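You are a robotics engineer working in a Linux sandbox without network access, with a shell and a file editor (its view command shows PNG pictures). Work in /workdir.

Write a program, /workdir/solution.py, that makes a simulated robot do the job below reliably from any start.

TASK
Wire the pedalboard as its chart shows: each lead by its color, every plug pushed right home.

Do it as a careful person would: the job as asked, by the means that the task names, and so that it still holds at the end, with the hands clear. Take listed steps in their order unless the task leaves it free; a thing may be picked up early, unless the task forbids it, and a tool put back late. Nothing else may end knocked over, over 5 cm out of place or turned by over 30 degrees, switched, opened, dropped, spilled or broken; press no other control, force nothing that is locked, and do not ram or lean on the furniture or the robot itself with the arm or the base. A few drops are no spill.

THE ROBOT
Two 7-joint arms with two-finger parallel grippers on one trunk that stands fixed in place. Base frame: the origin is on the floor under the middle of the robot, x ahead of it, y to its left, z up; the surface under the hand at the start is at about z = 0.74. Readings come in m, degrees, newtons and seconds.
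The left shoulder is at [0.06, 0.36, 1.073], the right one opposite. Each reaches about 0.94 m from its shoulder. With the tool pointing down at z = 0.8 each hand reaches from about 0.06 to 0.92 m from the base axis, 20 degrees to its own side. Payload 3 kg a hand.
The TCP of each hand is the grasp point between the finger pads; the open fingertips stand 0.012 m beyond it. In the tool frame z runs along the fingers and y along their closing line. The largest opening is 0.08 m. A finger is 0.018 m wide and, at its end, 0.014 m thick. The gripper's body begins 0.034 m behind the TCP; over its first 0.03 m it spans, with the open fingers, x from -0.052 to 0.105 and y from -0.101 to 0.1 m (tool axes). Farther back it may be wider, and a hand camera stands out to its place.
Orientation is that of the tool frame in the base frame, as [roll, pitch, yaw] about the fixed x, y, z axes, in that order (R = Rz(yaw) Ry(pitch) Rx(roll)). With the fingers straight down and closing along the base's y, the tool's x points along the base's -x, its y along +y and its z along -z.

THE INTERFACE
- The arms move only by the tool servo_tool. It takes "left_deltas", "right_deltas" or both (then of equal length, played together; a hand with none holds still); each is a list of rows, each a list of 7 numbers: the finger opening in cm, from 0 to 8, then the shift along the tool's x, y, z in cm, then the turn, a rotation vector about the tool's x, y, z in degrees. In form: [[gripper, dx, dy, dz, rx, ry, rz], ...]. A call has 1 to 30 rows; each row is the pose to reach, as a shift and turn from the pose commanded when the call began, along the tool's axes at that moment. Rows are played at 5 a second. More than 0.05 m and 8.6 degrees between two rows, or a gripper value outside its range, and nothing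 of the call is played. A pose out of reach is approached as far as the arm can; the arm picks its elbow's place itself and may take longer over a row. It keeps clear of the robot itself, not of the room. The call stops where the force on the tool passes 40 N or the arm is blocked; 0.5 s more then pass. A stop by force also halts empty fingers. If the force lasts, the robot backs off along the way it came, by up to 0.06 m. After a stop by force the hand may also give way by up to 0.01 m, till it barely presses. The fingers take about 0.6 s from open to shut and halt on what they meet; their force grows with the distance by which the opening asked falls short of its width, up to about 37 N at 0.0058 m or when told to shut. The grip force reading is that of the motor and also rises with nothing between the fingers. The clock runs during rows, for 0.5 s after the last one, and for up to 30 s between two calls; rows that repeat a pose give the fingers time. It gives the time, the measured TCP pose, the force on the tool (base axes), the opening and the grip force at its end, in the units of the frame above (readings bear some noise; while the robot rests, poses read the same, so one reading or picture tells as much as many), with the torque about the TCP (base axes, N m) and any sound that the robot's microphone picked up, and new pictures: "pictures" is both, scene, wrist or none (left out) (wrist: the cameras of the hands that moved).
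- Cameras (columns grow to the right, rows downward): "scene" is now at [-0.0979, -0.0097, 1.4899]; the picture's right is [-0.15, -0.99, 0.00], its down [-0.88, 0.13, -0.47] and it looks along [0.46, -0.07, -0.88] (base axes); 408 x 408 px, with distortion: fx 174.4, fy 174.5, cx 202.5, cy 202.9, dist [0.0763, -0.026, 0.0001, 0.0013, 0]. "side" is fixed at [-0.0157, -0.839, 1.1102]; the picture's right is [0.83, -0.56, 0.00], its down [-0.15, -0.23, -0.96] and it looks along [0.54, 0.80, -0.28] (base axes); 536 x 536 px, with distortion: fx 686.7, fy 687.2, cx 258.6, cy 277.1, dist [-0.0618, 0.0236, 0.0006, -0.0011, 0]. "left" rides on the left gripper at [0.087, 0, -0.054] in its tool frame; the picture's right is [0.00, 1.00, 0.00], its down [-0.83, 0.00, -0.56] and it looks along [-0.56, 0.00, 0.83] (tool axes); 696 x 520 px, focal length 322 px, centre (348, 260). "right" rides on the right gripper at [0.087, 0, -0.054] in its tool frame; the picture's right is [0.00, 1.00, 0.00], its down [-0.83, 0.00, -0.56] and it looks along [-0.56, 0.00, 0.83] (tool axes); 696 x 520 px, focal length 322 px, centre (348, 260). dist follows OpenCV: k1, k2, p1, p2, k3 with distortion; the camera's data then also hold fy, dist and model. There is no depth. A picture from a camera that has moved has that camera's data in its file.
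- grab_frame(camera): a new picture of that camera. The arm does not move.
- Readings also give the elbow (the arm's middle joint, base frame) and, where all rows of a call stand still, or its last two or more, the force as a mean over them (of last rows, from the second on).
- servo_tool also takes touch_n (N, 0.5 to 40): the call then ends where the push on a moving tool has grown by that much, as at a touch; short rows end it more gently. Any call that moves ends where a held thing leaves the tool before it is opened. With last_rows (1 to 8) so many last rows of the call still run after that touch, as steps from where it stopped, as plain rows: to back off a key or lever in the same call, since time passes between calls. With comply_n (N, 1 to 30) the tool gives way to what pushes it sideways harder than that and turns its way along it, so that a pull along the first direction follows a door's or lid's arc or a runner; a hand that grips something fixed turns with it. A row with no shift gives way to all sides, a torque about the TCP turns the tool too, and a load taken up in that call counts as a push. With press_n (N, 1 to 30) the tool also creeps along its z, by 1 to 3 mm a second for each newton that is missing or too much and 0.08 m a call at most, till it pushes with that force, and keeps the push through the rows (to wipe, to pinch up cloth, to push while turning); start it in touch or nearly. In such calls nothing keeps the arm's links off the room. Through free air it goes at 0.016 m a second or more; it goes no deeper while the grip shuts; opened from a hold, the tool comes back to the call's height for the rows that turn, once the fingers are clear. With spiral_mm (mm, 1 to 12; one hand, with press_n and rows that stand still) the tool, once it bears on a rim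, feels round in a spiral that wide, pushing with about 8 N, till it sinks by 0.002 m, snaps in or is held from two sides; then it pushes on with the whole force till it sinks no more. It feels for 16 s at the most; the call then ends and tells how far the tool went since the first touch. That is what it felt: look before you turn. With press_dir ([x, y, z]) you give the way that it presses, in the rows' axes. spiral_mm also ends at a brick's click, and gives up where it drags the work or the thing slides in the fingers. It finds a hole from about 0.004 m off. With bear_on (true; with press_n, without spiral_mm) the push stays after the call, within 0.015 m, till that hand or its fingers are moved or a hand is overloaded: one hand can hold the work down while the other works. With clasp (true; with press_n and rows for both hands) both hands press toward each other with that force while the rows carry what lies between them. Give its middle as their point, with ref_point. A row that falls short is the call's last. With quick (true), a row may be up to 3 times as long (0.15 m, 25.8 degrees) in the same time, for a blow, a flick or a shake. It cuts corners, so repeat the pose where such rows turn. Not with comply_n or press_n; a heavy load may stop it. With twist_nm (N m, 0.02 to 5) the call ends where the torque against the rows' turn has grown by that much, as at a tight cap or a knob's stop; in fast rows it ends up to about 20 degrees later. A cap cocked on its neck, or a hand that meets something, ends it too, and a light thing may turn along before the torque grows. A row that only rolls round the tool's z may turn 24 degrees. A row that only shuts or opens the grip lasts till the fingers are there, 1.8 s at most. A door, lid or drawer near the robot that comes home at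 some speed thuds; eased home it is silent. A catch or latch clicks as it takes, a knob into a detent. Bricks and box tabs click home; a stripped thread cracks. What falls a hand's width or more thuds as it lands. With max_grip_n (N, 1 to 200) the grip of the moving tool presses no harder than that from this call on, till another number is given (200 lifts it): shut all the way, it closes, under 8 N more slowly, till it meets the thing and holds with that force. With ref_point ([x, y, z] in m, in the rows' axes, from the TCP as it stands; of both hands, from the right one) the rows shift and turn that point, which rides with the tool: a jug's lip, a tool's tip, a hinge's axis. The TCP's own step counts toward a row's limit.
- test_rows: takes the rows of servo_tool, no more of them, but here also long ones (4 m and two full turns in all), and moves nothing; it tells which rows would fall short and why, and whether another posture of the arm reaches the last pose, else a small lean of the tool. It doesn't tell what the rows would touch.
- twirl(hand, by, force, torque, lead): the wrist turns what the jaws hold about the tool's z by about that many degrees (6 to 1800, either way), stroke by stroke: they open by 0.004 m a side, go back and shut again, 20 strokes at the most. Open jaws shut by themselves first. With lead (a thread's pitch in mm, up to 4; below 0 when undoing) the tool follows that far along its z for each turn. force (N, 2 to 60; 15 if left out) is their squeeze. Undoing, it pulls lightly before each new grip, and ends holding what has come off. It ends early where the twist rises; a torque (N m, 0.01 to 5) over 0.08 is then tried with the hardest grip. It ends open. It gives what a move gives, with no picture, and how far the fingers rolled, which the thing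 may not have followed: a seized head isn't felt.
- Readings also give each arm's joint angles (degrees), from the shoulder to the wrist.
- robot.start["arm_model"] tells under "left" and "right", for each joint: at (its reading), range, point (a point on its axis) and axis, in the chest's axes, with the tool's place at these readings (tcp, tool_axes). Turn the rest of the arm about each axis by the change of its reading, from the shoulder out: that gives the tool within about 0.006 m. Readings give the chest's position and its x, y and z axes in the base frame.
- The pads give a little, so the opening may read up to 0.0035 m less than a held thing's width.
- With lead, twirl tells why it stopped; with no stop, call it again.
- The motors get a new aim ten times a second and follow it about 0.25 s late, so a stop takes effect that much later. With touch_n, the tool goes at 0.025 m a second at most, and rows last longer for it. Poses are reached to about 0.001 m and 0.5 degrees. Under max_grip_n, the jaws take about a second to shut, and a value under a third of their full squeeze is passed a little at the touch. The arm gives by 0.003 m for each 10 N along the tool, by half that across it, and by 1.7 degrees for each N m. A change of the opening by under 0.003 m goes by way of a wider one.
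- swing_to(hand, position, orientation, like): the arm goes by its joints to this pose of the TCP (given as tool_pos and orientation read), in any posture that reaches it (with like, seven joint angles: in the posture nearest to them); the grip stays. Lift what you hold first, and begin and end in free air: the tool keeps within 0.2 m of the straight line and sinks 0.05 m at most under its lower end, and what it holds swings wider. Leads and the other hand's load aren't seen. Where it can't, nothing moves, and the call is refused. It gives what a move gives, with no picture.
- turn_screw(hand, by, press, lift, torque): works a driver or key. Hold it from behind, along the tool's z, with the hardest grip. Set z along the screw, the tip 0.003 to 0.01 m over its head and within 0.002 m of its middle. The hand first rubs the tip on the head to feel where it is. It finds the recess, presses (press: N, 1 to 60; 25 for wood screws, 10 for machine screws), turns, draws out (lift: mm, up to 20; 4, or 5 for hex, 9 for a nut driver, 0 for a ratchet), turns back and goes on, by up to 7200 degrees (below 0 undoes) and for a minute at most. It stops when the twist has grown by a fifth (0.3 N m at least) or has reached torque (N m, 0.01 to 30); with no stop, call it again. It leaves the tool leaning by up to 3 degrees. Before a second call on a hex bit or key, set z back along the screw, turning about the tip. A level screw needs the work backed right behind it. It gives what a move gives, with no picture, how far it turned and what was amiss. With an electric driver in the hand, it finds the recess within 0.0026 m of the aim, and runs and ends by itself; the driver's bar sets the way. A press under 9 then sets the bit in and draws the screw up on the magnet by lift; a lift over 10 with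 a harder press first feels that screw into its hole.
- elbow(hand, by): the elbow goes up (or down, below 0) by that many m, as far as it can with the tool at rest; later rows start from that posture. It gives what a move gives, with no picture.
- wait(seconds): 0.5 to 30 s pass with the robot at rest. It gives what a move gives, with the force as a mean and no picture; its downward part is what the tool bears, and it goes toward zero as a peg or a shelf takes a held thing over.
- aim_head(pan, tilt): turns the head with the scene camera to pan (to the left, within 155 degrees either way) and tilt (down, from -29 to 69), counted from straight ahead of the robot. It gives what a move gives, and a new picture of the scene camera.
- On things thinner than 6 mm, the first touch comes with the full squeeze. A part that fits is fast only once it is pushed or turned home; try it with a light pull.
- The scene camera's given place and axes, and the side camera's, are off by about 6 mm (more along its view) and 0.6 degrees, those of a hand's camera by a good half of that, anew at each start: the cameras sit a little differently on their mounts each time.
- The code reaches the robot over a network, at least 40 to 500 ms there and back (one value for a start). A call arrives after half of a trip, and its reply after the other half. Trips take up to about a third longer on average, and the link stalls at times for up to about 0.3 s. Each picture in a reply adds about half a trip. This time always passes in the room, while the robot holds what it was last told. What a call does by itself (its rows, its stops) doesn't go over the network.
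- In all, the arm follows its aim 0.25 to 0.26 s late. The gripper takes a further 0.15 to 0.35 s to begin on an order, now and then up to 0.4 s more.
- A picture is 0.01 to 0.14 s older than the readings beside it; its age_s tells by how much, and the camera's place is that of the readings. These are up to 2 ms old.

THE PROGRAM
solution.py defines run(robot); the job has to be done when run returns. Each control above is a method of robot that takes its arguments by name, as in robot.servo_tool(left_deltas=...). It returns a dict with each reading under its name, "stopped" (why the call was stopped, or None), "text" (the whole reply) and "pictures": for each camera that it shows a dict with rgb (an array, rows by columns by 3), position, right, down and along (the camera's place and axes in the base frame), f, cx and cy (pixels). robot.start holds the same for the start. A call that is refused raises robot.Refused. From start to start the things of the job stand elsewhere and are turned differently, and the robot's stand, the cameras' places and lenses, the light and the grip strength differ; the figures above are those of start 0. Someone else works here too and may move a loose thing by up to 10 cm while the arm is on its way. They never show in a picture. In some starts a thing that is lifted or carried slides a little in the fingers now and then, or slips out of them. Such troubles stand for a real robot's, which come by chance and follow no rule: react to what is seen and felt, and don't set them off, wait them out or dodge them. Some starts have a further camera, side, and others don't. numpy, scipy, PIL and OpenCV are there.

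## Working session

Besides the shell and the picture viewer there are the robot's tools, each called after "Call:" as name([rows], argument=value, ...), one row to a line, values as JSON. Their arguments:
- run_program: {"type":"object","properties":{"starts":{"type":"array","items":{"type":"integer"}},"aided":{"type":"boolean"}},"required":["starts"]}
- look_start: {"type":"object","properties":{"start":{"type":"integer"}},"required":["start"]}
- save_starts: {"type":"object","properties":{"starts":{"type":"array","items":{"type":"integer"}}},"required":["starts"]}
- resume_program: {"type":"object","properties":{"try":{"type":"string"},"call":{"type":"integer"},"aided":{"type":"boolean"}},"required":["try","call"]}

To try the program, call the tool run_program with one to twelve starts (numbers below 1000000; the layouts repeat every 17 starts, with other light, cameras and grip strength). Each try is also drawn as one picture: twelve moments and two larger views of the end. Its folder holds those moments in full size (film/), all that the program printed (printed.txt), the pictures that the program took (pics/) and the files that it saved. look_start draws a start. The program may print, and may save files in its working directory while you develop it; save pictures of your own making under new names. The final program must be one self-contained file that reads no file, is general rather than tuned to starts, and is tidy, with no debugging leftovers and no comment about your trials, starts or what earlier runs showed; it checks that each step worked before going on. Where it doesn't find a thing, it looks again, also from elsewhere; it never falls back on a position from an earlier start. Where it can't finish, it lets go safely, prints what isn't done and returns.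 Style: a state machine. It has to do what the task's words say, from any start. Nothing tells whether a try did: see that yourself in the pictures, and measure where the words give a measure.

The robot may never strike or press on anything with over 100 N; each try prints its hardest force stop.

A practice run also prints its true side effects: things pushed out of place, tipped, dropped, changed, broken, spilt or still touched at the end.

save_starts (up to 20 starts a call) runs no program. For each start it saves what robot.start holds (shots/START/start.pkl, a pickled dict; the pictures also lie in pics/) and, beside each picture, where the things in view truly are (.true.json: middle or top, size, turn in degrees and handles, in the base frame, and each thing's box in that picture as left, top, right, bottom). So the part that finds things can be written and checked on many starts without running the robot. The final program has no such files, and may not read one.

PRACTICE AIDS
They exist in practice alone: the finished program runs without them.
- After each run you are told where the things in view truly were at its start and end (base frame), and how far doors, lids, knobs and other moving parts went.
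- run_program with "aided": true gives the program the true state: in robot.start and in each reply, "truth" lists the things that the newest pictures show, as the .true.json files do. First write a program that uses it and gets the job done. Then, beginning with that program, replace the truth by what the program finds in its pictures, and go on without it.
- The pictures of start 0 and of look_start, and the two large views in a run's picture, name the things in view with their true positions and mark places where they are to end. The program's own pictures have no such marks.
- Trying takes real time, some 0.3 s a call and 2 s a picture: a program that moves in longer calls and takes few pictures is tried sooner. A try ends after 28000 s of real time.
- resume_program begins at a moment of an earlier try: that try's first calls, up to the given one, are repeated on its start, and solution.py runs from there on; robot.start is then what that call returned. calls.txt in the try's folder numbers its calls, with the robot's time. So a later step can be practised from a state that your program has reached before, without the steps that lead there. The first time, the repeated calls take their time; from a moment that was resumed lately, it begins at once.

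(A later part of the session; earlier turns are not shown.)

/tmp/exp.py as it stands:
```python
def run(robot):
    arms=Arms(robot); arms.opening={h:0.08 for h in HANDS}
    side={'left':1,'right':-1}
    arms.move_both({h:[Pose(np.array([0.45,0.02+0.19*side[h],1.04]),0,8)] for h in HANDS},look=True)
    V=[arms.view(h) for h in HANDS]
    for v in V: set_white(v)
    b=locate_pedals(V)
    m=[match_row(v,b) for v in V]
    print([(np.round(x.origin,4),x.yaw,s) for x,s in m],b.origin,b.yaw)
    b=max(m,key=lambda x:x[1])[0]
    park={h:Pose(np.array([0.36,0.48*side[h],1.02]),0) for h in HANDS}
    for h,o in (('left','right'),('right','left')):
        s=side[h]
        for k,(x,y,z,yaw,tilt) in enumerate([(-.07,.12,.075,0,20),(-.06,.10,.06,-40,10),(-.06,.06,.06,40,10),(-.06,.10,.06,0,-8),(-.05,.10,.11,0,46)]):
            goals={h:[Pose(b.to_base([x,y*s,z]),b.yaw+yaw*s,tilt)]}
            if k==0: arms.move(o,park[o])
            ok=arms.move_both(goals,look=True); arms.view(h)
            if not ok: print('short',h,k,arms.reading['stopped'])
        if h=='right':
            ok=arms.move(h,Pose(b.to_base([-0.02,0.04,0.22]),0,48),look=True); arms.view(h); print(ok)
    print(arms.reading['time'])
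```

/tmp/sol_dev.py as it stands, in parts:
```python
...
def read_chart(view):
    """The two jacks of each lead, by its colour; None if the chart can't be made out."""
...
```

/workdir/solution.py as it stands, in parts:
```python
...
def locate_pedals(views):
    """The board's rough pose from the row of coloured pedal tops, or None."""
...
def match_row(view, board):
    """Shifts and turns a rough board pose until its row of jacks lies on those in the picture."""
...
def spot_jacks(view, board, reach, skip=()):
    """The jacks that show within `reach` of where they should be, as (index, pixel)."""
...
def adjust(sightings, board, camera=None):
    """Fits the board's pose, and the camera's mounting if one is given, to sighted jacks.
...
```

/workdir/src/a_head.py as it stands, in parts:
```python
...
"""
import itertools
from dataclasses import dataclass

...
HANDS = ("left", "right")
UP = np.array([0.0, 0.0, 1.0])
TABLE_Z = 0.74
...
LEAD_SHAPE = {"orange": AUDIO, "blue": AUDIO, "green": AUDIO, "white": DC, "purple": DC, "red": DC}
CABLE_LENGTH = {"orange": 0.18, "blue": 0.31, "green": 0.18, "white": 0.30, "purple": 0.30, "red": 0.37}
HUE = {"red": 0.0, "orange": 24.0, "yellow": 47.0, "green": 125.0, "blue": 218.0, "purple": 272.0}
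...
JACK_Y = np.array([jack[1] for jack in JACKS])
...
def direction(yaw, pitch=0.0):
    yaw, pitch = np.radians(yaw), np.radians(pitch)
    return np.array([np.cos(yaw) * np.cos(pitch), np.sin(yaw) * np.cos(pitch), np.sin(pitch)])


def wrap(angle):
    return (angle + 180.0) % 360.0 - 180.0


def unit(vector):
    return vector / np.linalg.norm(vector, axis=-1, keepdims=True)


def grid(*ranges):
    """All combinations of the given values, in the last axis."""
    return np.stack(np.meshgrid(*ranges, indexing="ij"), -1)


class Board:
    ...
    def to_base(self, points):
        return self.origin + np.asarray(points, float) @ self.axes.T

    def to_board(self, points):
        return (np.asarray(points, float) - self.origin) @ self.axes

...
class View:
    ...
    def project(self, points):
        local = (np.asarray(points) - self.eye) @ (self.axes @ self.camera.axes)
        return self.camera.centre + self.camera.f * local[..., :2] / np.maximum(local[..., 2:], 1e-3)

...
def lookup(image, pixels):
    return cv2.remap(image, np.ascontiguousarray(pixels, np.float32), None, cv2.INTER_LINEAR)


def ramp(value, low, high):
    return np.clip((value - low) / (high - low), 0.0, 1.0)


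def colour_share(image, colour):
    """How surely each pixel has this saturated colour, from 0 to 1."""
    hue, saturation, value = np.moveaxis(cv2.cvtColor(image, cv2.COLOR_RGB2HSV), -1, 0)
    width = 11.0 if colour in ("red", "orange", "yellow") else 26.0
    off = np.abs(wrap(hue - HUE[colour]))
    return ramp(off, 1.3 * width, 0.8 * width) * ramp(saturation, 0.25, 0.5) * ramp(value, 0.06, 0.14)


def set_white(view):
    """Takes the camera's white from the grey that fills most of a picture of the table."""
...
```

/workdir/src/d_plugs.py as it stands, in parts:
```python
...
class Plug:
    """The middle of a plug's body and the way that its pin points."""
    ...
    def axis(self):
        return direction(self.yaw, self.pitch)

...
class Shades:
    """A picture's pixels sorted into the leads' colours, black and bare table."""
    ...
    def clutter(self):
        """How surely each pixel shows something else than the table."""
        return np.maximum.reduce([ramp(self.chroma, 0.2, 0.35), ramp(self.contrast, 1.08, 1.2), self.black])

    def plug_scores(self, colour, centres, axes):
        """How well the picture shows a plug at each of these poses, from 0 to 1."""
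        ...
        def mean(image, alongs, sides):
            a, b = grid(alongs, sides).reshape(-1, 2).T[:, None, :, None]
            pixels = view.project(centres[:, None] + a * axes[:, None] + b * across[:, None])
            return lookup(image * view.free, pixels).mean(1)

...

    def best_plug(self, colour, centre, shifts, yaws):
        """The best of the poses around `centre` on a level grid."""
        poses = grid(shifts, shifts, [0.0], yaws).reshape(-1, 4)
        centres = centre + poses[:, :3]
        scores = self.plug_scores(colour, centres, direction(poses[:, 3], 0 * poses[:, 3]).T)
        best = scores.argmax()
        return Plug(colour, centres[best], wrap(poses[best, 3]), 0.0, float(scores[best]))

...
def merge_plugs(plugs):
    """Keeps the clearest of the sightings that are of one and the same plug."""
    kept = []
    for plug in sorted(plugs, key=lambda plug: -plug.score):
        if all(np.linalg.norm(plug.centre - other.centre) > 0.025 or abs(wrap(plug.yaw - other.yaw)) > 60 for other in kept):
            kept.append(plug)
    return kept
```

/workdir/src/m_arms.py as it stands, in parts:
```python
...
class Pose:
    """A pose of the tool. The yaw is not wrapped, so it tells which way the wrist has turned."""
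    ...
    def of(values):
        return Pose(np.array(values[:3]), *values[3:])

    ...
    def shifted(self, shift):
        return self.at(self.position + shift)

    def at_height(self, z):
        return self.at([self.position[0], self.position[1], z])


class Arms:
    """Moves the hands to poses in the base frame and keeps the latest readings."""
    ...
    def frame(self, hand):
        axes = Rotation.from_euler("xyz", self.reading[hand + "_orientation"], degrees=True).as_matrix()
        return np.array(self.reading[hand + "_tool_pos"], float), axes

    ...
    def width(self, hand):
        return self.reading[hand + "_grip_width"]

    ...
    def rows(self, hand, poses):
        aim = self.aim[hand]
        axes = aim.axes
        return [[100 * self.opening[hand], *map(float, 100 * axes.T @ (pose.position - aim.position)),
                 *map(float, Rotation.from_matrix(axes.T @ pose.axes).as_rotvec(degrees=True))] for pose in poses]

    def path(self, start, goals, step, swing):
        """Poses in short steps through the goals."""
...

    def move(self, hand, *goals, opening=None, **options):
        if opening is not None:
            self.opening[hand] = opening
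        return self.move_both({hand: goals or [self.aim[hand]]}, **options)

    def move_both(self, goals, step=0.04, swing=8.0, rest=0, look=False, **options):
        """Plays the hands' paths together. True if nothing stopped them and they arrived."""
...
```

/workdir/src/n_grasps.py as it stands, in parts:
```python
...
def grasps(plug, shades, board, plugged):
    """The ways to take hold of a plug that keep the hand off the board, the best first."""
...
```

```bash
cd /workdir && python3 - <<'E'
s=open('src/d_plugs.py').read()
s=s.replace('''        return np.maximum.reduce([ramp(self.chroma, 0.2, 0.35), ramp(self.contrast, 1.08, 1.2), self.black])
''','''        return np.maximum.reduce([self.black] + [self.share(colour) for colour in LEAD_SHAPE])
''').replace('"""How surely each pixel shows something else than the table."""','"""How surely each pixel shows a part of some lead."""')
s+='''

def triangulate(plug, pictures, spread):
    """The pose near `plug` that fits all these pictures best; `spread` is how far it may lie."""
    start = np.r_[plug.centre, plug.yaw, plug.pitch]
    steps = grid(*[[0.0, -1.0, 1.0]] * 5).reshape(-1, 5)
    best = np.zeros(5)
    for size in (0.6, 0.6, 0.4, 0.4, 0.25, 0.25, 0.15, 0.15, 0.08):
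        trials = best + size * steps
        poses = start + trials * spread
        axes = direction(poses[:, 3], poses[:, 4]).T
        scores = np.mean([shades.outline_scores(plug.colour, poses[:, :3], axes) for shades in pictures], 0)
        lowest = poses[:, 2] - np.abs(axes[:, 2]) * plug.shape.body / 2 - plug.shape.radius
        best = trials[(scores - 0.004 * (trials ** 2).sum(1) - 20 * np.maximum(TABLE_Z - lowest, 0)).argmax()]
    pose = start + best * spread
    score = max(shades.plug_scores(plug.colour, pose[None, :3], direction(*pose[3:])[None])[0] for shades in pictures)
    return Plug(plug.colour, pose[:3], pose[3], pose[4], float(score))
'''
s=s.replace('''    def best_plug(self''','''    def outline_scores(self, colour, centres, axes):
        """How sharply the outlines of body and cone at each of these poses show, from -1 to 1."""
        shape, view = LEAD_SHAPE[colour], self.view
        sight = unit(centres - view.eye)
        across = unit(np.cross(axes, sight))
        ahead = np.cross(sight, across)
        lean = (axes * sight).sum(-1, keepdims=True)
        half, radius = shape.body / 2, shape.radius
        # Each entry: the place along the axis, sideways, and ahead as the camera sees it; the outward way.
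        flanks = [(along * half, side * radius, 0.0, side, 0.0) for along in np.linspace(-0.8, 0.8, 7) for side in (-1, 1)]
        front = [(half, radius * np.sin(a), radius * np.cos(a), 0.5 * np.sin(a), np.cos(a)) for a in (-0.9, -0.7, 0.7, 0.9)]
        back = [(-half, radius * np.sin(a), -radius * np.cos(a), 0.5 * np.sin(a), -np.cos(a)) for a in (-1.0, 1.0)]
        cone = [(-half - along * shape.cone, side * ((1 - along) * shape.cone_radius + along * shape.cable_radius), 0.0, side, 0.0)
                for along in (0.45, 0.65, 0.85) for side in (-1, 1)]
        ends = [(-half - shape.cone, 0.0, -shape.cable_radius, 0.0, -1.0), (-half, 0.0, shape.cone_radius, 0.0, 1.0)]

        def contrast(image, entries, ahead_sign=None):
            along, side, bulge, out_side, out_ahead = np.array(entries).T[:, None, :, None]
            bulge = bulge * (np.abs(lean) if ahead_sign is None else lean * ahead_sign)[:, None]
            points = centres[:, None] + along * axes[:, None] + side * across[:, None] + bulge * ahead[:, None]
            outward = out_side * across[:, None] + out_ahead * ahead[:, None]
            total = 0.0
            for step in (0.0005, 0.0012, 0.002):
                inner, outer = view.project(points - step * outward), view.project(points + step * outward)
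                shown = lookup(view.free, inner) * lookup(view.free, outer)
                total = total + (lookup(image, inner) - lookup(image, outer)) * shown
            return total.mean(1) / 3

        share = self.share(colour)
        return (0.4 * contrast(share, flanks) + 0.15 * contrast(share, front + back) + 0.25 * contrast(self.black, cone)
                + 0.1 * contrast(self.black, ends[:1], -1) + 0.1 * contrast(self.black, ends[1:], 1))

    def best_plug(self''')
open('src/d_plugs.py','w').write(s)
s=open('src/a_head.py').read()
s=s.replace('''    width = 11.0 if colour in ("red", "orange", "yellow") else 26.0
    off = np.abs(wrap(hue - HUE[colour]))
    return ramp(off, 1.3 * width, 0.8 * width) * ramp(saturation, 0.25, 0.5) * ramp(value, 0.06, 0.14)''','''    width = 11.0 if colour in ("red", "orange", "yellow") else 26.0
    pale = 0.42 if colour == "orange" else 0.25
    off = np.abs(wrap(hue - HUE[colour]))
    return ramp(off, 1.3 * width, 0.8 * width) * ramp(saturation, pale, pale + 0.25) * ramp(value, 0.06, 0.14)''')
open('src/a_head.py','w').write(s)
s=open('src/m_arms.py').read()
s=s.replace('''    def move(self''','''    def can_reach(self, hand, goals):
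        poses = self.path(self.aim[hand], goals, 0.5, 60.0)
        try:
            reply = self.robot.test_rows(**{hand + "_deltas": self.rows(hand, poses[:30])})
        except self.robot.Refused:
            return False
        return hand + " hand would fall short" not in reply

    def move(self''')
open('src/m_arms.py','w').write(s)
E
cat > src/p_job.py <<'E'

# ---------------------------------------------------------------- the job

SIDE = {"left": 1.0, "right": -1.0}
OTHER = {"left": "right", "right": "left"}
TRAVEL_Z = 0.87
CARRY_Z = 0.83


@dataclass
class Errand:
    """One plug on its way to a jack. `held` is how it sits in the fingers."""
    hand: str
    grasp: Grasp
    jack: int
    held: np.ndarray = None

    @property
    def plug(self):
        return self.grasp.plug


class Job:
    """The state machine. Each state is a method that returns the next one, or None at the end."""

    def __init__(self, robot):
        self.arms = Arms(robot)
        self.board = None
        self.wiring = {}
        self.plugged = {}
        self.errand = None
        self.tries = collections.Counter()

    def run(self):
        state = self.find_board
        while state:
            self.tries[state.__name__] += 1
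            dev("== %s t=%.0f" % (state.__name__, self.arms.reading["time"]))  #DEV
            state = state()

    # ------------------------------------------------------------ places

    def over_board(self, x, y, z, yaw=0.0, tilt=0.0):
        return Pose(self.board.to_base([x, y, z]), self.board.yaw + yaw, tilt)

    def parking(self, hand):
        return Pose(np.array([0.34, 0.62 * SIDE[hand], 1.04]), 0.0)

    def lookout(self, hand):
        return self.over_board(-0.085, 0.18 * SIDE[hand], 0.2, 0.0, -22.0)

    def rise(self, hand):
        """The pose from which this hand can travel freely."""
        aim = self.arms.aim[hand]
        return aim.at_height(max(aim.position[2], TRAVEL_Z))

    # ------------------------------------------------------------ the board and its chart

    def find_board(self):
        arms = self.arms
        arms.opening = {hand: 0.08 for hand in HANDS}
        arms.move_both({hand: [self.rise(hand), Pose(np.array([0.45, 0.02 + 0.19 * SIDE[hand], 1.04]), 0.0, 8.0)]
                        for hand in HANDS}, look=True)
        views = [arms.view(hand) for hand in HANDS]
        for view in views:
            set_white(view)
        rough = locate_pedals(views)
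        self.board, score = max((match_row(view, rough) for view in views), key=lambda match: match[1])
        return self.calibrate

    def calibrate(self):
        arms = self.arms
        for hand in HANDS:
            side, views = SIDE[hand], []
            arms.move(OTHER[hand], self.rise(OTHER[hand]), self.parking(OTHER[hand]))
            for x, y, z, yaw, tilt in ((-0.07, 0.12, 0.075, 0, 20), (-0.06, 0.10, 0.06, -40, 10), (-0.06, 0.06, 0.06, 40, 10),
                                       (-0.06, 0.10, 0.06, 0, -8), (-0.05, 0.10, 0.11, 0, 46)):
                arms.move(hand, self.over_board(x, y * side, z, yaw * side, tilt), look=True)
                views.append(arms.view(hand))
            for reach in (0.012, 0.003):
                sightings = [(view, spot_jacks(view, self.board, reach, self.plugged)) for view in views]
                self.board, miss = adjust(sightings, self.board, arms.cameras[hand])
            dev(hand, miss, self.board.origin, self.board.yaw)  #DEV
        return self.study_chart

    def study_chart(self):
        self.arms.move("right", self.over_board(-0.02, 0.04, 0.22, 0.0, 48.0), look=True)
        self.wiring = read_chart(self.arms.view("right"))
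        return self.survey

    # ------------------------------------------------------------ choosing a plug

    def open_jacks(self, colour):
        return [index for index in self.wiring[colour] if index not in self.plugged]

    def survey(self):
        arms = self.arms
        if not any(self.open_jacks(colour) for colour in self.wiring) or self.tries["survey"] > LIMIT:
            return self.finish
        arms.opening = {hand: 0.08 for hand in HANDS}
        arms.move_both({hand: [self.rise(hand), self.lookout(hand)] for hand in HANDS}, look=True)
        pictures = [Shades(arms.view(hand)) for hand in HANDS]
        choices = []
        for colour in self.wiring:
            jacks = self.open_jacks(colour)
            if not jacks:
                continue
            plugs = merge_plugs([plug for shades in pictures for plug in shades.plugs(colour, self.board, self.plugged)])
            plugs = sorted(plugs[:len(jacks)], key=lambda plug: -self.board.to_board(plug.centre)[1])
            for plug, jack in zip(plugs, jacks):
                shades = min(pictures, key=lambda shades: np.linalg.norm(shades.view.eye - plug.centre))
                options = grasps(plug, shades, self.board, self.plugged)
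                distance = -self.board.to_board(plug.centre)[0]
                if options:
                    choices.append((options[0].cost + 60 * distance - 12 * (len(jacks) == 1), options, jack))
                dev("  ", colour, jack, plug_text(self, plug), "none" if not options else grasp_text(options[0]))  #DEV
        for _, options, jack in sorted(choices, key=lambda choice: choice[0]):
            self.errand = self.assign(options[0], jack)
            if self.errand:
                return self.approach
        return self.finish

    def heading(self, plug, jack):
        """The plug's yaw, counted so that turning it back to the board's leaves no loop in its cable."""
        first = [index for index in self.wiring[plug.colour] if index in self.plugged]
        if not first:
            return self.board.yaw + wrap(plug.yaw - self.board.yaw)
        chord = self.board.to_board(plug.root) - [-plug.shape.body - plug.shape.cone, JACK_Y[first[0]], 0.0]
        bearing = wrap(np.degrees(np.arctan2(chord[1], chord[0])) - 180.0)
        bend = bearing + wrap(plug.yaw - self.board.yaw - 180.0 - bearing)
        return self.board.yaw + bend + (180.0 if JACK_Y[jack] > JACK_Y[first[0]] else -180.0)

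    def unwound(self, grasp, yaw):
        """The same grasp with the plug's yaw counted near the given one."""
        turns = 360.0 * round((yaw - grasp.plug.yaw) / 360.0)
        return replace(grasp, plug=replace(grasp.plug, yaw=grasp.plug.yaw + turns), pose=replace(grasp.pose, yaw=grasp.pose.yaw + turns))

    def assign(self, grasp, jack):
        grasp = self.unwound(grasp, self.heading(grasp.plug, jack))
        twist = grasp.pose.yaw - self.board.yaw
        liking = grasp.pose.position[1] + self.board.jack(jack)[1] - 0.004 * twist
        for hand in sorted(HANDS, key=lambda hand: -SIDE[hand] * liking):
            way = [self.top_view(grasp), grasp.pose, grasp.pose.at_height(CARRY_Z),
                   self.over_board(-0.08, JACK_Y[jack], 0.04), self.over_board(-0.012, JACK_Y[jack], 0.005)]
            if self.arms.can_reach(hand, way):
                return Errand(hand, grasp, jack)
            dev("   cannot", hand, grasp.plug.colour, jack, "%.0f" % twist)  #DEV
        return None

    # ------------------------------------------------------------ picking it up

    def top_view(self, grasp):
        """The pose that has the camera right above the plug."""
        pose = Pose(grasp.plug.centre, grasp.pose.yaw, -15.0)
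        camera = pose.axes @ self.arms.cameras["left"].given_place
        return pose.shifted(-camera).at_height(TRAVEL_Z)

    def approach(self):
        arms, errand = self.arms, self.errand
        hand, plug = errand.hand, errand.plug
        dev("  ", hand, plug.colour, errand.jack, plug_text(self, plug), grasp_text(errand.grasp))  #DEV
        above = self.top_view(errand.grasp)
        arms.move_both({hand: [above.at_height(0.93), above], OTHER[hand]: [self.parking(OTHER[hand])]}, look=True)
        top = Shades(arms.view(hand))
        near = [found for found in top.plugs(plug.colour, self.board, self.plugged)
                if np.linalg.norm(found.centre - plug.centre) < 0.05 and abs(wrap(found.yaw - plug.yaw)) < 40]
        if not near:
            return self.survey
        seen = max(near, key=lambda found: found.score)
        plug = replace(seen, yaw=plug.yaw + wrap(seen.yaw - plug.yaw))
        hover = replace(errand.grasp.pose, tilt=4.0).shifted(plug.centre - errand.plug.centre).at_height(0.812)
        arms.move(hand, hover.at_height(TRAVEL_Z - 0.02), hover, look=True)
        close = Shades(arms.view(hand))
        rough = [replace(plug, centre=plug.centre + UP * z) for z in np.arange(0.0, 0.04, 0.003)]
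        fits = [close.plug_scores(plug.colour, trial.centre[None], plug.axis[None])[0] for trial in rough]
        plug = triangulate(rough[int(np.argmax(fits))], [top, close], np.array([0.003, 0.003, 0.003, 6.0, 8.0]))
        options = grasps(plug, top, self.board, self.plugged)
        options = [option for option in options if abs(option.pose.yaw - hover.yaw) < 35]
        if plug.score < 0.5 or not options:
            return self.survey
        errand.grasp = options[0]
        dev("   fit", plug_text(self, plug), grasp_text(errand.grasp))  #DEV
        return self.take

    def settle(self, hand, goal, tolerance, **options):
        """Moves to the goal and corrects by the readings till the tool is there."""
        arms = self.arms
        arrived = arms.move(hand, goal, rest=1, **options)
        for _ in range(3):
            miss = goal.values - arms.pose(hand).values
            if not arrived or (np.linalg.norm(miss[:3]) < tolerance and np.abs(miss[3:]).max() < 0.5):
                break
            arrived = arms.move(hand, Pose.of(arms.aim[hand].values + miss), rest=1)
        return arrived

    def take(self):
        arms, errand = self.arms, self.errand
        hand, grasp, plug = errand.hand, errand.grasp, errand.plug
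        arms.opening[hand] = grasp.opening
        arms.move(hand, grasp.pose.at_height(0.812))
        self.settle(hand, grasp.pose.shifted(0.022 * UP), 0.0007, step=0.015)
        down = arms.move(hand, arms.aim[hand].shifted(-0.022 * UP), step=0.004, rest=1, touch_n=4.0)
        dev("   down", down, arms.reading["stopped"], (arms.frame(hand)[0] - grasp.pose.position) * 1000, arms.force(hand))  #DEV
        arms.move(hand, look=True); arms.view(hand)  #DEV
        arms.move(hand, opening=0.0, rest=4)
        position, axes = arms.frame(hand)
        local = (plug.centre - position) @ axes
        errand.held = np.array([-local[0], local[2], plug.pitch - arms.pose(hand).tilt])
        dev("   shut %.1f" % (1000 * arms.width(hand)), errand.held * [1000, 1000, 1], arms.force(hand))  #DEV
        arms.move(hand, look=True); arms.view(hand)  #DEV
        lifted = arms.move(hand, arms.aim[hand].at_height(0.80), step=0.005, touch_n=6.0, look=True)
        dev("   lifted", lifted, "%.1f" % (1000 * arms.width(hand)), arms.force(hand))  #DEV
        arms.view(hand)
        if abs(arms.width(hand) - (2 * plug.shape.radius - 0.0017)) > 0.0015:
            return self.lay_down
        return self.carry

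    def lay_down(self):
        arms, errand = self.arms, self.errand
        hand = errand.hand
        spot = self.board.to_board(arms.aim[hand].position)
        above = self.over_board(-0.16, spot[1], 0.0, 0.0, 4.0).at_height(CARRY_Z)
        arms.move(hand, arms.aim[hand].at_height(CARRY_Z), above, step=0.02, look=True)
        arms.view(hand)
        arms.move(hand, above.at_height(0.775), step=0.015)
        arms.move(hand, above.at_height(0.757), step=0.004, touch_n=3.0)
        arms.move(hand, opening=min(arms.width(hand) + 0.015, 0.08), rest=3)
        arms.move(hand, self.rise(hand), step=0.02)
        return self.survey

    # ------------------------------------------------------------ plugging it in

    def held_plug(self, pose):
        """Where the plug in the fingers is when the tool has this pose."""
        ahead, depth, pitch = self.errand.held
        return replace(self.errand.plug, centre=pose.position + pose.axes @ [-ahead, 0.0, depth], yaw=pose.yaw, pitch=pose.tilt + pitch)

    def before_jack(self, gap):
        """The tool's pose that has the pin in line with its jack, its tip this far before the pedal."""
        pose = self.over_board(-gap, JACK_Y[self.errand.jack], 0.0, 0.0, float(np.clip(-self.errand.held[2], -6.0, 30.0)))
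        return pose.shifted(pose.position - self.held_plug(pose).tip)

    def carry(self):
        arms, errand = self.arms, self.errand
        hand, plug = errand.hand, errand.plug
        start = arms.aim[hand].at_height(CARRY_Z)
        goal = self.before_jack(0.03).at_height(CARRY_Z)
        first = [index for index in self.wiring[plug.colour] if index in self.plugged]
        if first:
            way = self.u_turn(start, goal, first[0])
        else:
            way = [start, replace(self.before_jack(0.13).at_height(CARRY_Z), yaw=(start.yaw + 2 * goal.yaw) / 3), goal]
        arms.move(hand, *way, step=0.02, swing=6.0, look=True)
        arms.view(hand)
        dev("   carried %.1f" % (1000 * arms.width(hand)), arms.reading["stopped"], arms.force(hand))  #DEV
        if arms.width(hand) < 0.004:
            return self.survey
        return self.insert

    def u_turn(self, start, goal, first):
        """A way along which the cable from the jack `first` bends as an ever tighter arc."""
        length = CABLE_LENGTH[self.errand.plug.colour]
        end = -180.0 if JACK_Y[self.errand.jack] > JACK_Y[first] else 180.0
        shares = np.linspace(0.0, 1.0, 9)
        bends = np.radians(end + (1 - shares) * (start.yaw - goal.yaw))
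        arc = -length * np.column_stack([np.sinc(bends / np.pi), bends / 2 * np.sinc(bends / 2 / np.pi) ** 2, 0 * bends])
        bulges = (arc - arc[0] - np.outer(shares, arc[-1] - arc[0])) @ self.board.axes.T
        return [Pose.of(start.values + share * (goal.values - start.values)).shifted(0.7 * bulge) for share, bulge in zip(shares, bulges)]

    def insert(self):
        arms, errand = self.arms, self.errand
        hand, shape = errand.hand, errand.plug.shape
        arms.move(hand, self.before_jack(0.03), step=0.012, look=True)
        view = arms.view(hand)
        found = spot_jacks(view, self.board, 0.003, [*self.plugged, errand.jack])
        if len(found) >= 2:
            board, miss = adjust([(view, found)], self.board)
            dev("   jacks", len(found), "%.2f" % miss, (board.jack(errand.jack) - self.board.jack(errand.jack)) * 1000)  #DEV
        self.settle(hand, self.before_jack(0.004), 0.0003, step=0.01)
        arms.move(hand, look=True); arms.view(hand)  #DEV
        normal = self.board.axes[:, 0]
        for attempt in range(7):
            tip = self.board.to_board(self.held_plug(arms.pose(hand)).tip)
            arms.move(hand, arms.aim[hand].shifted((shape.pin + 0.004 - tip[0]) * normal), step=0.002, rest=2, touch_n=8.0)
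            tip = self.board.to_board(self.held_plug(arms.pose(hand)).tip) - [0.0, JACK_Y[errand.jack], 0.0]
            force = arms.force(hand) @ self.board.axes
            dev("   push", tip * 1000, force, arms.heard, arms.reading["stopped"])  #DEV
            if "snap" in arms.heard:
                break
            arms.move(hand, look=True); arms.view(hand)  #DEV
            shift = self.board.axes @ (np.clip(0.00025 * force, -0.001, 0.001) * [0, 1, 1])
            arms.move(hand, arms.aim[hand].shifted(shift - (0.002 if tip[0] < 0.003 else 0.0) * normal), rest=1)
        else:
            arms.move(hand, self.before_jack(0.03), step=0.005)
            return self.lay_down
        self.plugged[errand.jack] = errand.plug.colour
        arms.move(hand, look=True); arms.view(hand)  #DEV
        arms.move(hand, opening=2 * shape.radius + 0.004, rest=3)
        arms.move(hand, arms.aim[hand].shifted(0.025 * UP), step=0.006, look=True)
        arms.view(hand)
        return self.survey

    def finish(self):
        self.arms.move_both({hand: [self.rise(hand), self.lookout(hand)] for hand in HANDS})
        return None


def run(robot):
    Job(robot).run()
E
sed -i 's/^import itertools/import collections\nimport itertools/; s/^from dataclasses import dataclass/from dataclasses import dataclass, replace/' src/a_head.py
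cat > src/z_tail.py <<'E'


import pickle as _pickle, sys as _sys
np.set_printoptions(precision=1, suppress=True, linewidth=200)
_LOG = []
_JOB = [None]
_view = Arms.view
def _logged(self, hand):
    v = _view(self, hand)
    f = _sys._getframe(1)
    while f.f_code.co_name.startswith('<'): f = f.f_back
    j = _JOB[0]; extra = {}
    if j:
        e = j.errand
        extra = dict(board=None if j.board is None else (*j.board.origin, j.board.yaw), plugged=dict(j.plugged), wiring=j.wiring)
        if e: extra.update(colour=e.plug.colour, plug=(*e.plug.centre, e.plug.yaw, e.plug.pitch), jack=e.jack, held=None if e.held is None else tuple(e.held))
    _LOG.append(dict(hand=hand, sum=int(v.rgb.sum()), tcp=v.tcp, axes=v.axes, opening=v.opening, tag=f.f_code.co_name, time=self.reading.get('time'),
        given=(v.camera.given_place, v.camera.given_axes), error=v.camera.error, white=v.camera.white, extra=extra))
    _pickle.dump(_LOG, open('views.pkl', 'wb'))
    return v
Arms.view = _logged
_init = Job.__init__
def _new_init(self, robot):
    _init(self, robot); _JOB[0] = self
Job.__init__ = _new_init
def dev(*a):
    with open('log.txt', 'a') as f: print(*a, file=f)
def plug_text(job, p):
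    c = job.board.to_board(p.centre) * 1000
    return '(d%.0f y%.0f h%.1f yaw%.0f p%.0f s%.2f)' % (-c[0], c[1], 1000 * (p.centre[2] - TABLE_Z), p.yaw - job.board.yaw, p.pitch, p.score)
def grasp_text(g):
    return '[skew%.0f tilt%.0f open%.0f along%.0f cost%.1f]' % (g.skew, g.pose.tilt, 1000 * g.opening, 1000 * ((g.pose.position + 0.008 * g.pose.axes[:, 2] - g.plug.centre) @ g.plug.axis), g.cost)
E
cat > build.sh <<'E'
#!/bin/bash
# build.sh [extra.py] : dev build with logging tail;  build.sh final : clean build (drops lines marked #DEV)
cd /workdir
if [ "$1" = final ]; then cat src/[a-y]_*.py | grep -v '#DEV$' > solution.py; else cat src/[a-y]_*.py src/z_tail.py $1 > solution.py; fi
python3 -m py_compile solution.py && wc -l solution.py; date
E
echo "LIMIT=5" > /tmp/exp.py; ./build.sh /tmp/exp.py
```

```text
1100 solution.py
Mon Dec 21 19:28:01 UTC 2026
```

Call:
run_program(starts=[0,4,7,11])

```text
start 0: the program ran to its end; ended at 439 s after 226 calls; force stops 0; side effects: none; picture: runs/009_start0/film.png
truly, at the start (base frame, m): orange lead middle [0.287, 0.031, 0.744]; orange plug middle [0.281, 0.155, 0.747], turned 3.0 degrees; orange plug middle [0.292, -0.093, 0.747], turned -178.0 degrees; white lead middle [0.316, -0.12, 0.743]; white plug middle [0.32, 0.051, 0.745], turned 178.0 degrees; white plug middle [0.314, -0.291, 0.745], turned 0.0 degrees; blue lead middle [0.352, -0.054, 0.743]; blue plug middle [0.347, 0.136, 0.747], turned 140.0 degrees; blue plug middle [0.357, -0.243, 0.747], turned 135.0 degrees; red lead middle [0.39, -0.17, 0.743]; red plug middle [0.373, 0.035, 0.745], turned -176.0 degrees; red plug middle [0.408, -0.376, 0.745], turned 6.0 degrees; green lead middle [0.482, -0.056, 0.746]; green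 plug middle [0.477, 0.069, 0.747], turned 1.0 degrees; green plug middle [0.494, -0.18, 0.747], turned -170.0 degrees; purple lead middle [0.468, -0.186, 0.743]
truly, at the end (base frame, m): orange lead middle [0.287, 0.031, 0.744]; orange plug middle [0.281, 0.156, 0.747], turned 4.0 degrees; orange plug middle [0.292, -0.093, 0.747], turned -179.0 degrees; white lead middle [0.313, -0.12, 0.743]; white plug middle [0.319, 0.051, 0.746], turned 6.0 degrees; white plug middle [0.312, -0.291, 0.746], turned 172.0 degrees; blue lead middle [0.29, -0.093, 0.745]; blue plug middle [0.378, 0.051, 0.747], turned 137.0 degrees; blue plug middle [0.335, -0.26, 0.747], turned 33.0 degrees; red lead middle [0.418, -0.199, 0.762]; red plug middle [0.518, -0.093, 0.785], turned -85.0 degrees; red plug middle [0.504, -0.317, 0.786], turned 89.0 degrees; green lead middle [0.482, -0.056, 0.746]; green plug middle [0.477, 0.069, 0.747], turned 1.0 degrees; green plug middle [0.494, -0.18, 0.747], turned -170.0 degrees; purple lead middle [0.468, -0.186, 0.743]

start 4: the program ran to its end; ended at 56 s after 22 calls; force stops 0; side effects: none; picture: runs/009_start4/film.png
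truly, at the start (base frame, m): orange lead middle [0.379, -0.006, 0.744]; orange plug middle [0.382, 0.119, 0.747], turned -1.0 degrees; orange plug middle [0.375, -0.13, 0.747], turned 177.0 degrees; white lead middle [0.419, -0.117, 0.743]; white plug middle [0.431, 0.054, 0.745], turned 175.0 degrees; white plug middle [0.408, -0.287, 0.745], turned -3.0 degrees; blue lead middle [0.453, 0.011, 0.743]; blue plug middle [0.443, 0.2, 0.747], turned 131.0 degrees; blue plug middle [0.462, -0.178, 0.747], turned 151.0 degrees; red lead middle [0.541, -0.006, 0.743]; red plug middle [0.569, 0.198, 0.745], turned 171.0 degrees; red plug middle [0.515, -0.211, 0.745], turned -6.0 degrees; green lead middle [0.506, 0.101, 0.744]; green plug middle [0.51, 0.225, 0.747], turned 178.0 degrees; green plug middle [0.504, -0.024, 0.747], turned -1.0 degrees; purple lead middle [0.578, -0.161, 0.743]
truly, at the end (base frame, m): orange lead middle [0.379, -0.006, 0.744]; orange plug middle [0.382, 0.119, 0.747], turned -1.0 degrees; orange plug middle [0.375, -0.13, 0.747], turned 177.0 degrees; white lead middle [0.419, -0.117, 0.743]; white plug middle [0.431, 0.054, 0.745], turned 175.0 degrees; white plug middle [0.408, -0.287, 0.745], turned -3.0 degrees; blue lead middle [0.453, 0.011, 0.743]; blue plug middle [0.443, 0.2, 0.747], turned 131.0 degrees; blue plug middle [0.462, -0.178, 0.747], turned 151.0 degrees; red lead middle [0.541, -0.006, 0.743]; red plug middle [0.569, 0.198, 0.745], turned 171.0 degrees; red plug middle [0.515, -0.211, 0.745], turned -6.0 degrees; green lead middle [0.506, 0.101, 0.744]; green plug middle [0.51, 0.225, 0.747], turned 178.0 degrees; green plug middle [0.504, -0.024, 0.747], turned -1.0 degrees; purple lead middle [0.578, -0.161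, 0.743]

start 7: the program ran to its end; ended at 361 s after 171 calls; force stops 1, the hardest at 40 N; side effects: none; picture: runs/009_start7/film.png
truly, at the start (base frame, m): orange lead middle [0.386, 0.138, 0.744]; orange plug middle [0.393, 0.262, 0.747], turned -3.0 degrees; orange plug middle [0.376, 0.013, 0.747], turned 175.0 degrees; white lead middle [0.407, -0.029, 0.743]; white plug middle [0.428, 0.141, 0.745], turned 172.0 degrees; white plug middle [0.388, -0.199, 0.745], turned -6.0 degrees; blue lead middle [0.457, 0.055, 0.743]; blue plug middle [0.457, 0.245, 0.747], turned 148.0 degrees; blue plug middle [0.457, -0.134, 0.747], turned 129.0 degrees; red lead middle [0.528, 0.086, 0.743]; red plug middle [0.557, 0.29, 0.745], turned 171.0 degrees; red plug middle [0.499, -0.118, 0.745], turned -7.0 degrees; green lead middle [0.514, 0.136, 0.744]; green plug middle [0.52, 0.261, 0.747], turned 177.0 degrees; green plug middle [0.511, 0.012, 0.747], turned -1.0 degrees; purple lead middle [0.538, -0.065, 0.743]
truly, at the end (base frame, m): orange lead middle [0.378, 0.139, 0.744]; orange plug middle [0.393, 0.262, 0.747], turned -8.0 degrees; orange plug middle [0.376, 0.014, 0.747], turned -178.0 degrees; white lead middle [0.408, -0.029, 0.743]; white plug middle [0.428, 0.141, 0.746], turned 159.0 degrees; white plug middle [0.387, -0.199, 0.746], turned 3.0 degrees; blue lead middle [0.357, 0.065, 0.743]; blue plug middle [0.409, 0.227, 0.747], turned 152.0 degrees; blue plug middle [0.458, -0.049, 0.747], turned 77.0 degrees; red lead middle [0.528, 0.086, 0.743]; red plug middle [0.557, 0.29, 0.745], turned 171.0 degrees; red plug middle [0.499, -0.118, 0.745], turned -7.0 degrees; green lead middle [0.514, 0.136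, 0.744]; green plug middle [0.52, 0.261, 0.747], turned 177.0 degrees; green plug middle [0.511, 0.012, 0.747], turned -2.0 degrees; purple lead middle [0.538, -0.065, 0.743]

start 11: the program ran to its end; ended at 56 s after 22 calls; force stops 0; side effects: none; picture: runs/009_start11/film.png
truly, at the start (base frame, m): orange lead middle [0.405, 0.037, 0.744]; orange plug middle [0.411, 0.162, 0.747], turned -2.0 degrees; orange plug middle [0.397, -0.087, 0.747], turned 176.0 degrees; white lead middle [0.411, -0.158, 0.743]; white plug middle [0.423, 0.013, 0.745], turned 175.0 degrees; white plug middle [0.4, -0.329, 0.745], turned -3.0 degrees; blue lead middle [0.573, -0.034, 0.743]; blue plug middle [0.56, 0.155, 0.747], turned 140.0 degrees; blue plug middle [0.587, -0.223, 0.747], turned 146.0 degrees; red lead middle [0.489, -0.026, 0.743]; red plug middle [0.483, 0.18, 0.745], turned -179.0 degrees; red plug middle [0.496, -0.232, 0.745], turned 3.0 degrees; green lead middle [0.522, 0.004, 0.744]; green plug middle [0.522, 0.129, 0.747], turned 180.0 degrees; green plug middle [0.523, -0.121, 0.747], turned 0.0 degrees; purple lead middle [0.523, -0.174, 0.743]
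truly, at the end (base frame, m): orange lead middle [0.405, 0.037, 0.744]; orange plug middle [0.411, 0.162, 0.747], turned -2.0 degrees; orange plug middle [0.397, -0.087, 0.747], turned 176.0 degrees; white lead middle [0.411, -0.158, 0.743]; white plug middle [0.423, 0.013, 0.745], turned 175.0 degrees; white plug middle [0.4, -0.329, 0.745], turned -3.0 degrees; blue lead middle [0.573, -0.034, 0.743]; blue plug middle [0.56, 0.155, 0.747], turned 140.0 degrees; blue plug middle [0.587, -0.223, 0.747], turned 146.0 degrees; red lead middle [0.489, -0.026, 0.743]; red plug middle [0.483, 0.18, 0.745], turned -179.0 degrees; red plug middle [0.496, -0.232, 0.745], turned 3.0 degrees; green lead middle [0.522, 0.004, 0.744]; green plug middle [0.522, 0.129, 0.747], turned 180.0 degrees; green plug middle [0.523, -0.121, 0.747], turned 0.0 degrees; purple lead middle [0.523, -0.174, 0.743]
```

```bash
cd /workdir; cat runs/009_start0/log.txt | grep -v -E '^   (orange|white|blue|green|purple|red) [0-9]' | cut -c1-170; echo; cat runs/009_start4/log.txt | cut -c1-150; cat runs/009_start4/calls.txt | tail -4 | cut -c1-300
```

```text
== find_board t=0
== calibrate t=2
left 0.3098259665777048 [ 0.5 -0.1  0.8] -3.5904046231589195
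right 0.23881961047435818 [ 0.5 -0.1  0.8] -3.7642025549390365
== study_chart t=46
== survey t=50
== approach t=55
   right red 12 (d106 y-292 h5.5 yaw-84 p0 s1.00) [skew0 tilt4 open19 along2 cost3.9]
   fit (d107 y-290 h5.6 yaw-81 p-1 s1.00) [skew0 tilt3 open19 along2 cost9.6]
== take t=70
   down True None [ 1.2 -1.   0.1] [ 0.7 -0.3  0.5]
   shut 10.0 [-3.1  8.  -3.9] [-0.   0.1 -0.1]
   lifted True 10.0 [ 0.   0.1 -0.1]
== carry t=85
   carried 10.0 None [ 0.1 -0.2 -0.1]
== insert t=90
   jacks 2 0.13 [-0.1  0.  -0.1]
   push [ 5.   0.4 -0. ] [ 4.1  3.8 -3.5]  stopped in row 8 (right hand): the force on the tool changed by as much as was asked; the commanded pose now lies on the row's 
   push [ 5.3  0.4 -0.1] [ 2.2 -0.3  0.6]  stopped in row 4 (right hand): the force on the tool changed by as much as was asked; the commanded pose now lies on the row's 
   push [ 5.6  0.3 -0.3] [ 1.3 -0.3  0.3]  stopped in row 3 (right hand): the force on the tool changed by as much as was asked; the commanded pose now lies on the row's 
   push [ 9.6  0.4 -0.4] [-0.9 -0.5 -1.1] snap stopped in row 5 (right hand): the force on the tool changed by as much as was asked; the commanded pose now lies on the ro
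== survey t=118
   cannot right red 6 94
== approach t=122
   left red 6 (d168 y111 h5.5 yaw94 p0 s1.00) [skew0 tilt4 open19 along-2 cost4.9]
   fit (d168 y110 h5.5 yaw93 p-0 s1.00) [skew0 tilt4 open19 along-2 cost2.7]
== take t=134
   down False stopped in row 7 (left hand): the force on the tool changed by as much as was asked; the commanded pose now lies on the row's line, as far along as the tool
   shut 9.7 [ 2.3 12.3 -4. ] [-0.1 -0.1  0.7]
   lifted True 9.7 [-0.1  0.  -0.3]
== carry t=149
   carried 9.7 None [-0.2 -0.3 -0.3]
== insert t=154
   jacks 4 0.22 [-0.2  0.7 -0.7]
   push [ 1.8  0.5 -0.6] [0.7 2.  0.6]  stopped in row 5 (left hand): the force on the tool changed by as much as was asked; the commanded pose now lies on the row's line
   push [ 5.1  0.5 -0.6] [ 2.   0.5 -1.1]  stopped in row 5 (left hand): the force on the tool changed by as much as was asked; the commanded pose now lies on the row's l
   push [ 6.1  0.7 -0.7] [ 3.8 -0.3 -0.6]  stopped in row 3 (left hand): the force on the tool changed by as much as was asked; the commanded pose now lies on the row's l
   push [ 7.3  0.6 -0.5] [ 3.4  0.  -0.9]  stopped in row 4 (left hand): the force on the tool changed by as much as was asked; the commanded pose now lies on the row's l
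   push [ 8.3  0.9 -0.6] [ 2.6 -0.7 -1.1] snap stopped in row 4 (left hand): the force on the tool changed by as much as was asked; the commanded pose now lies on the row
== survey t=185
   cannot right blue 4 95
== approach t=188
   left blue 4 (d200 y209 h7.0 yaw95 p0 s1.00) [skew0 tilt4 open22 along-2 cost0.6]
   fit (d200 y207 h7.2 yaw95 p-1 s1.00) [skew0 tilt3 open22 along-2 cost1.1]
== take t=200
   down False stopped in row 7 (left hand): the force on the tool changed by as much as was asked; the commanded pose now lies on the row's line, as far along as the tool
   shut 12.0 [ 2.1  5.7 -4.2] [0.1 0.1 0.1]
   lifted True 12.0 [ 0.1  0.2 -0.2]
== carry t=214
   carried 12.0 None [-0.1 -0.1 -0.3]
== insert t=220
   jacks 2 0.05 [-0.6  0.6 -0.6]
   push [17.8  0.5 -0.3] [ 1.8 -0.9  0.4]  stopped in row 14 (left hand): the force on the tool changed by as much as was asked; the commanded pose now lies on the row's 
   push [18.2  0.5 -0.2] [ 2.  -1.  -0.6]  stopped in row 3 (left hand): the force on the tool changed by as much as was asked; the commanded pose now lies on the row's l
   push [18.4  0.5 -0.1] [ 0.3 -1.1  0. ]  stopped in row 3 (left hand): the force on the tool changed by as much as was asked; the commanded pose now lies on the row's l
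   push [18.6  0.3 -0.1] [-0.2 -1.8 -0.1]  stopped in row 3 (left hand): the force on the tool changed by as much as was asked; the commanded pose now lies on the row's l
   push [19.1  0.3 -0.1] [ 2.2 -0.3  0. ]  stopped in row 3 (left hand): the force on the tool changed by as much as was asked; the commanded pose now lies on the row's l
   push [19.1  0.3 -0.1] [0.4 0.  0.7]  stopped in row 3 (left hand): the force on the tool changed by as much as was asked; the commanded pose now lies on the row's line
   push [19.1  0.3 -0.1] [0.5 0.1 0.4]  stopped in row 2 (left hand): the force on the tool changed by as much as was asked; the commanded pose now lies on the row's line
== lay_down t=259
== survey t=269
   cannot right blue 4 11
== approach t=273
   left blue 4 (d156 y91 h7.0 yaw11 p0 s1.00) [skew0 tilt4 open28 along-2 cost0.4]
   fit (d158 y92 h7.8 yaw12 p-4 s0.98) [skew0 tilt0 open28 along-2 cost0.2]
== take t=284
   down True None [ 0.1 -0.3  0.6] [-0.1 -0.3  0.6]
   shut 12.5 [ 1.9  5.9 -3.9] [-0.  -0.1  0.1]
   lifted True 12.5 [ 0.4 -0.1 -0. ]
== carry t=301
   carried 12.5 None [ 0.4 -0.4 -0.2]
== insert t=304
   jacks 2 0.03 [-0.6  0.7 -0.3]
   push [12.1  0.5 -1.3] [ 5.3 -1.4 -2. ]  stopped in row 11 (left hand): the force on the tool changed by as much as was asked; the commanded pose now lies on the row's 
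   push [13.7  0.7 -0.9] [ 2.9 -1.6  0. ]  stopped in row 4 (left hand): the force on the tool changed by as much as was asked; the commanded pose now lies on the row's l
   push [14.1  0.7 -0.9] [ 1.3 -0.4 -0.4]  stopped in row 3 (left hand): the force on the tool changed by as much as was asked; the commanded pose now lies on the row's l
   push [14.5  0.3 -1.1] [1.2 0.2 2.8]  stopped in row 3 (left hand): the force on the tool changed by as much as was asked; the commanded pose now lies on the row's line
   push [14.9  0.4 -1. ] [-0.6  1.   2.4]  stopped in row 3 (left hand): the force on the tool changed by as much as was asked; the commanded pose now lies on the row's l
   push [15.4  0.3 -0.8] [1.9 0.7 0.3]  stopped in row 3 (left hand): the force on the tool changed by as much as was asked; the commanded pose now lies on the row's line
   push [16.2  0.3 -1.1] [1.3 0.2 0.8]  stopped in row 3 (left hand): the force on the tool changed by as much as was asked; the commanded pose now lies on the row's line
== lay_down t=343
== survey t=353
   cannot right blue 4 5
== approach t=357
   left blue 4 (d156 y92 h7.0 yaw5 p0 s1.00) [skew0 tilt4 open22 along-2 cost0.4]
   fit (d157 y93 h7.5 yaw10 p-2 s0.99) [skew0 tilt2 open28 along-2 cost0.3]
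== take t=369
   down True None [-0.4 -0.1 -0.6] [-0.6 -0.4  0.2]
   shut 12.0 [ 2.5  5.3 -3.7] [ 0.2  0.1 -0.2]
   lifted True 12.0 [ 0.1 -0.2 -0. ]
== carry t=384
   carried 12.0 None [ 0.1 -0.4 -0.4]
== insert t=387
   push [18.4  0.5 -0. ] [ 1.9  1.3 -0.9]  stopped in row 13 (left hand): the force on the tool changed by as much as was asked; the commanded pose now lies on the row's 
   push [18.5  0.4 -0. ] [-0.8  0.5 -0.5]  stopped in row 3 (left hand): the force on the tool changed by as much as was asked; the commanded pose now lies on the row's l
   push [18.7  0.5 -0. ] [ 0.8  1.1 -0.4]  stopped in row 3 (left hand): the force on the tool changed by as much as was asked; the commanded pose now lies on the row's l
   push [18.7  0.5 -0. ] [-0.4  0.8  0. ]  stopped in row 2 (left hand): the force on the tool changed by as much as was asked; the commanded pose now lies on the row's l
   push [18.7  0.6 -0. ] [-1.1  0.4 -0.5]  stopped in row 3 (left hand): the force on the tool changed by as much as was asked; the commanded pose now lies on the row's l
   push [19.1  0.5 -0.1] [ 0.2  0.1 -1.6]  stopped in row 3 (left hand): the force on the tool changed by as much as was asked; the commanded pose now lies on the row's l
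   push [19.1  0.5 -0.1] [-0.3  1.  -0.2]  stopped in row 3 (left hand): the force on the tool changed by as much as was asked; the commanded pose now lies on the row's l
== lay_down t=426
== survey t=436
== finish t=436

== find_board t=0
== calibrate t=2
left 0.25298391665954567 [ 0.6 -0.1  0.8] -0.30545272994504075
right 0.21092383164366524 [ 0.6 -0.1  0.8] -0.4769495515587007
== study_chart t=43
== survey t=47
   blue 4 (d177 y265 h7.0 yaw95 p0 s0.61) [skew0 tilt4 open28 along-2 cost0.1]
   green 10 (d111 y291 h7.0 yaw87 p0 s0.67) [skew0 tilt4 open28 along-2 cost0.1]
   red 6 (d52 y276 h5.5 yaw80 p0 s0.74) [skew51 tilt24 open50 along-3 cost2.3]
   cannot right red 6 29
   cannot left red 6 29
   cannot right green 10 87
   cannot left green 10 87
   cannot right blue 4 95
   cannot left blue 4 95
== finish t=50
19 54.5 s test_rows
20 54.6 s test_rows
21 54.7 s test_rows
22 56.2 s servo_tool
```

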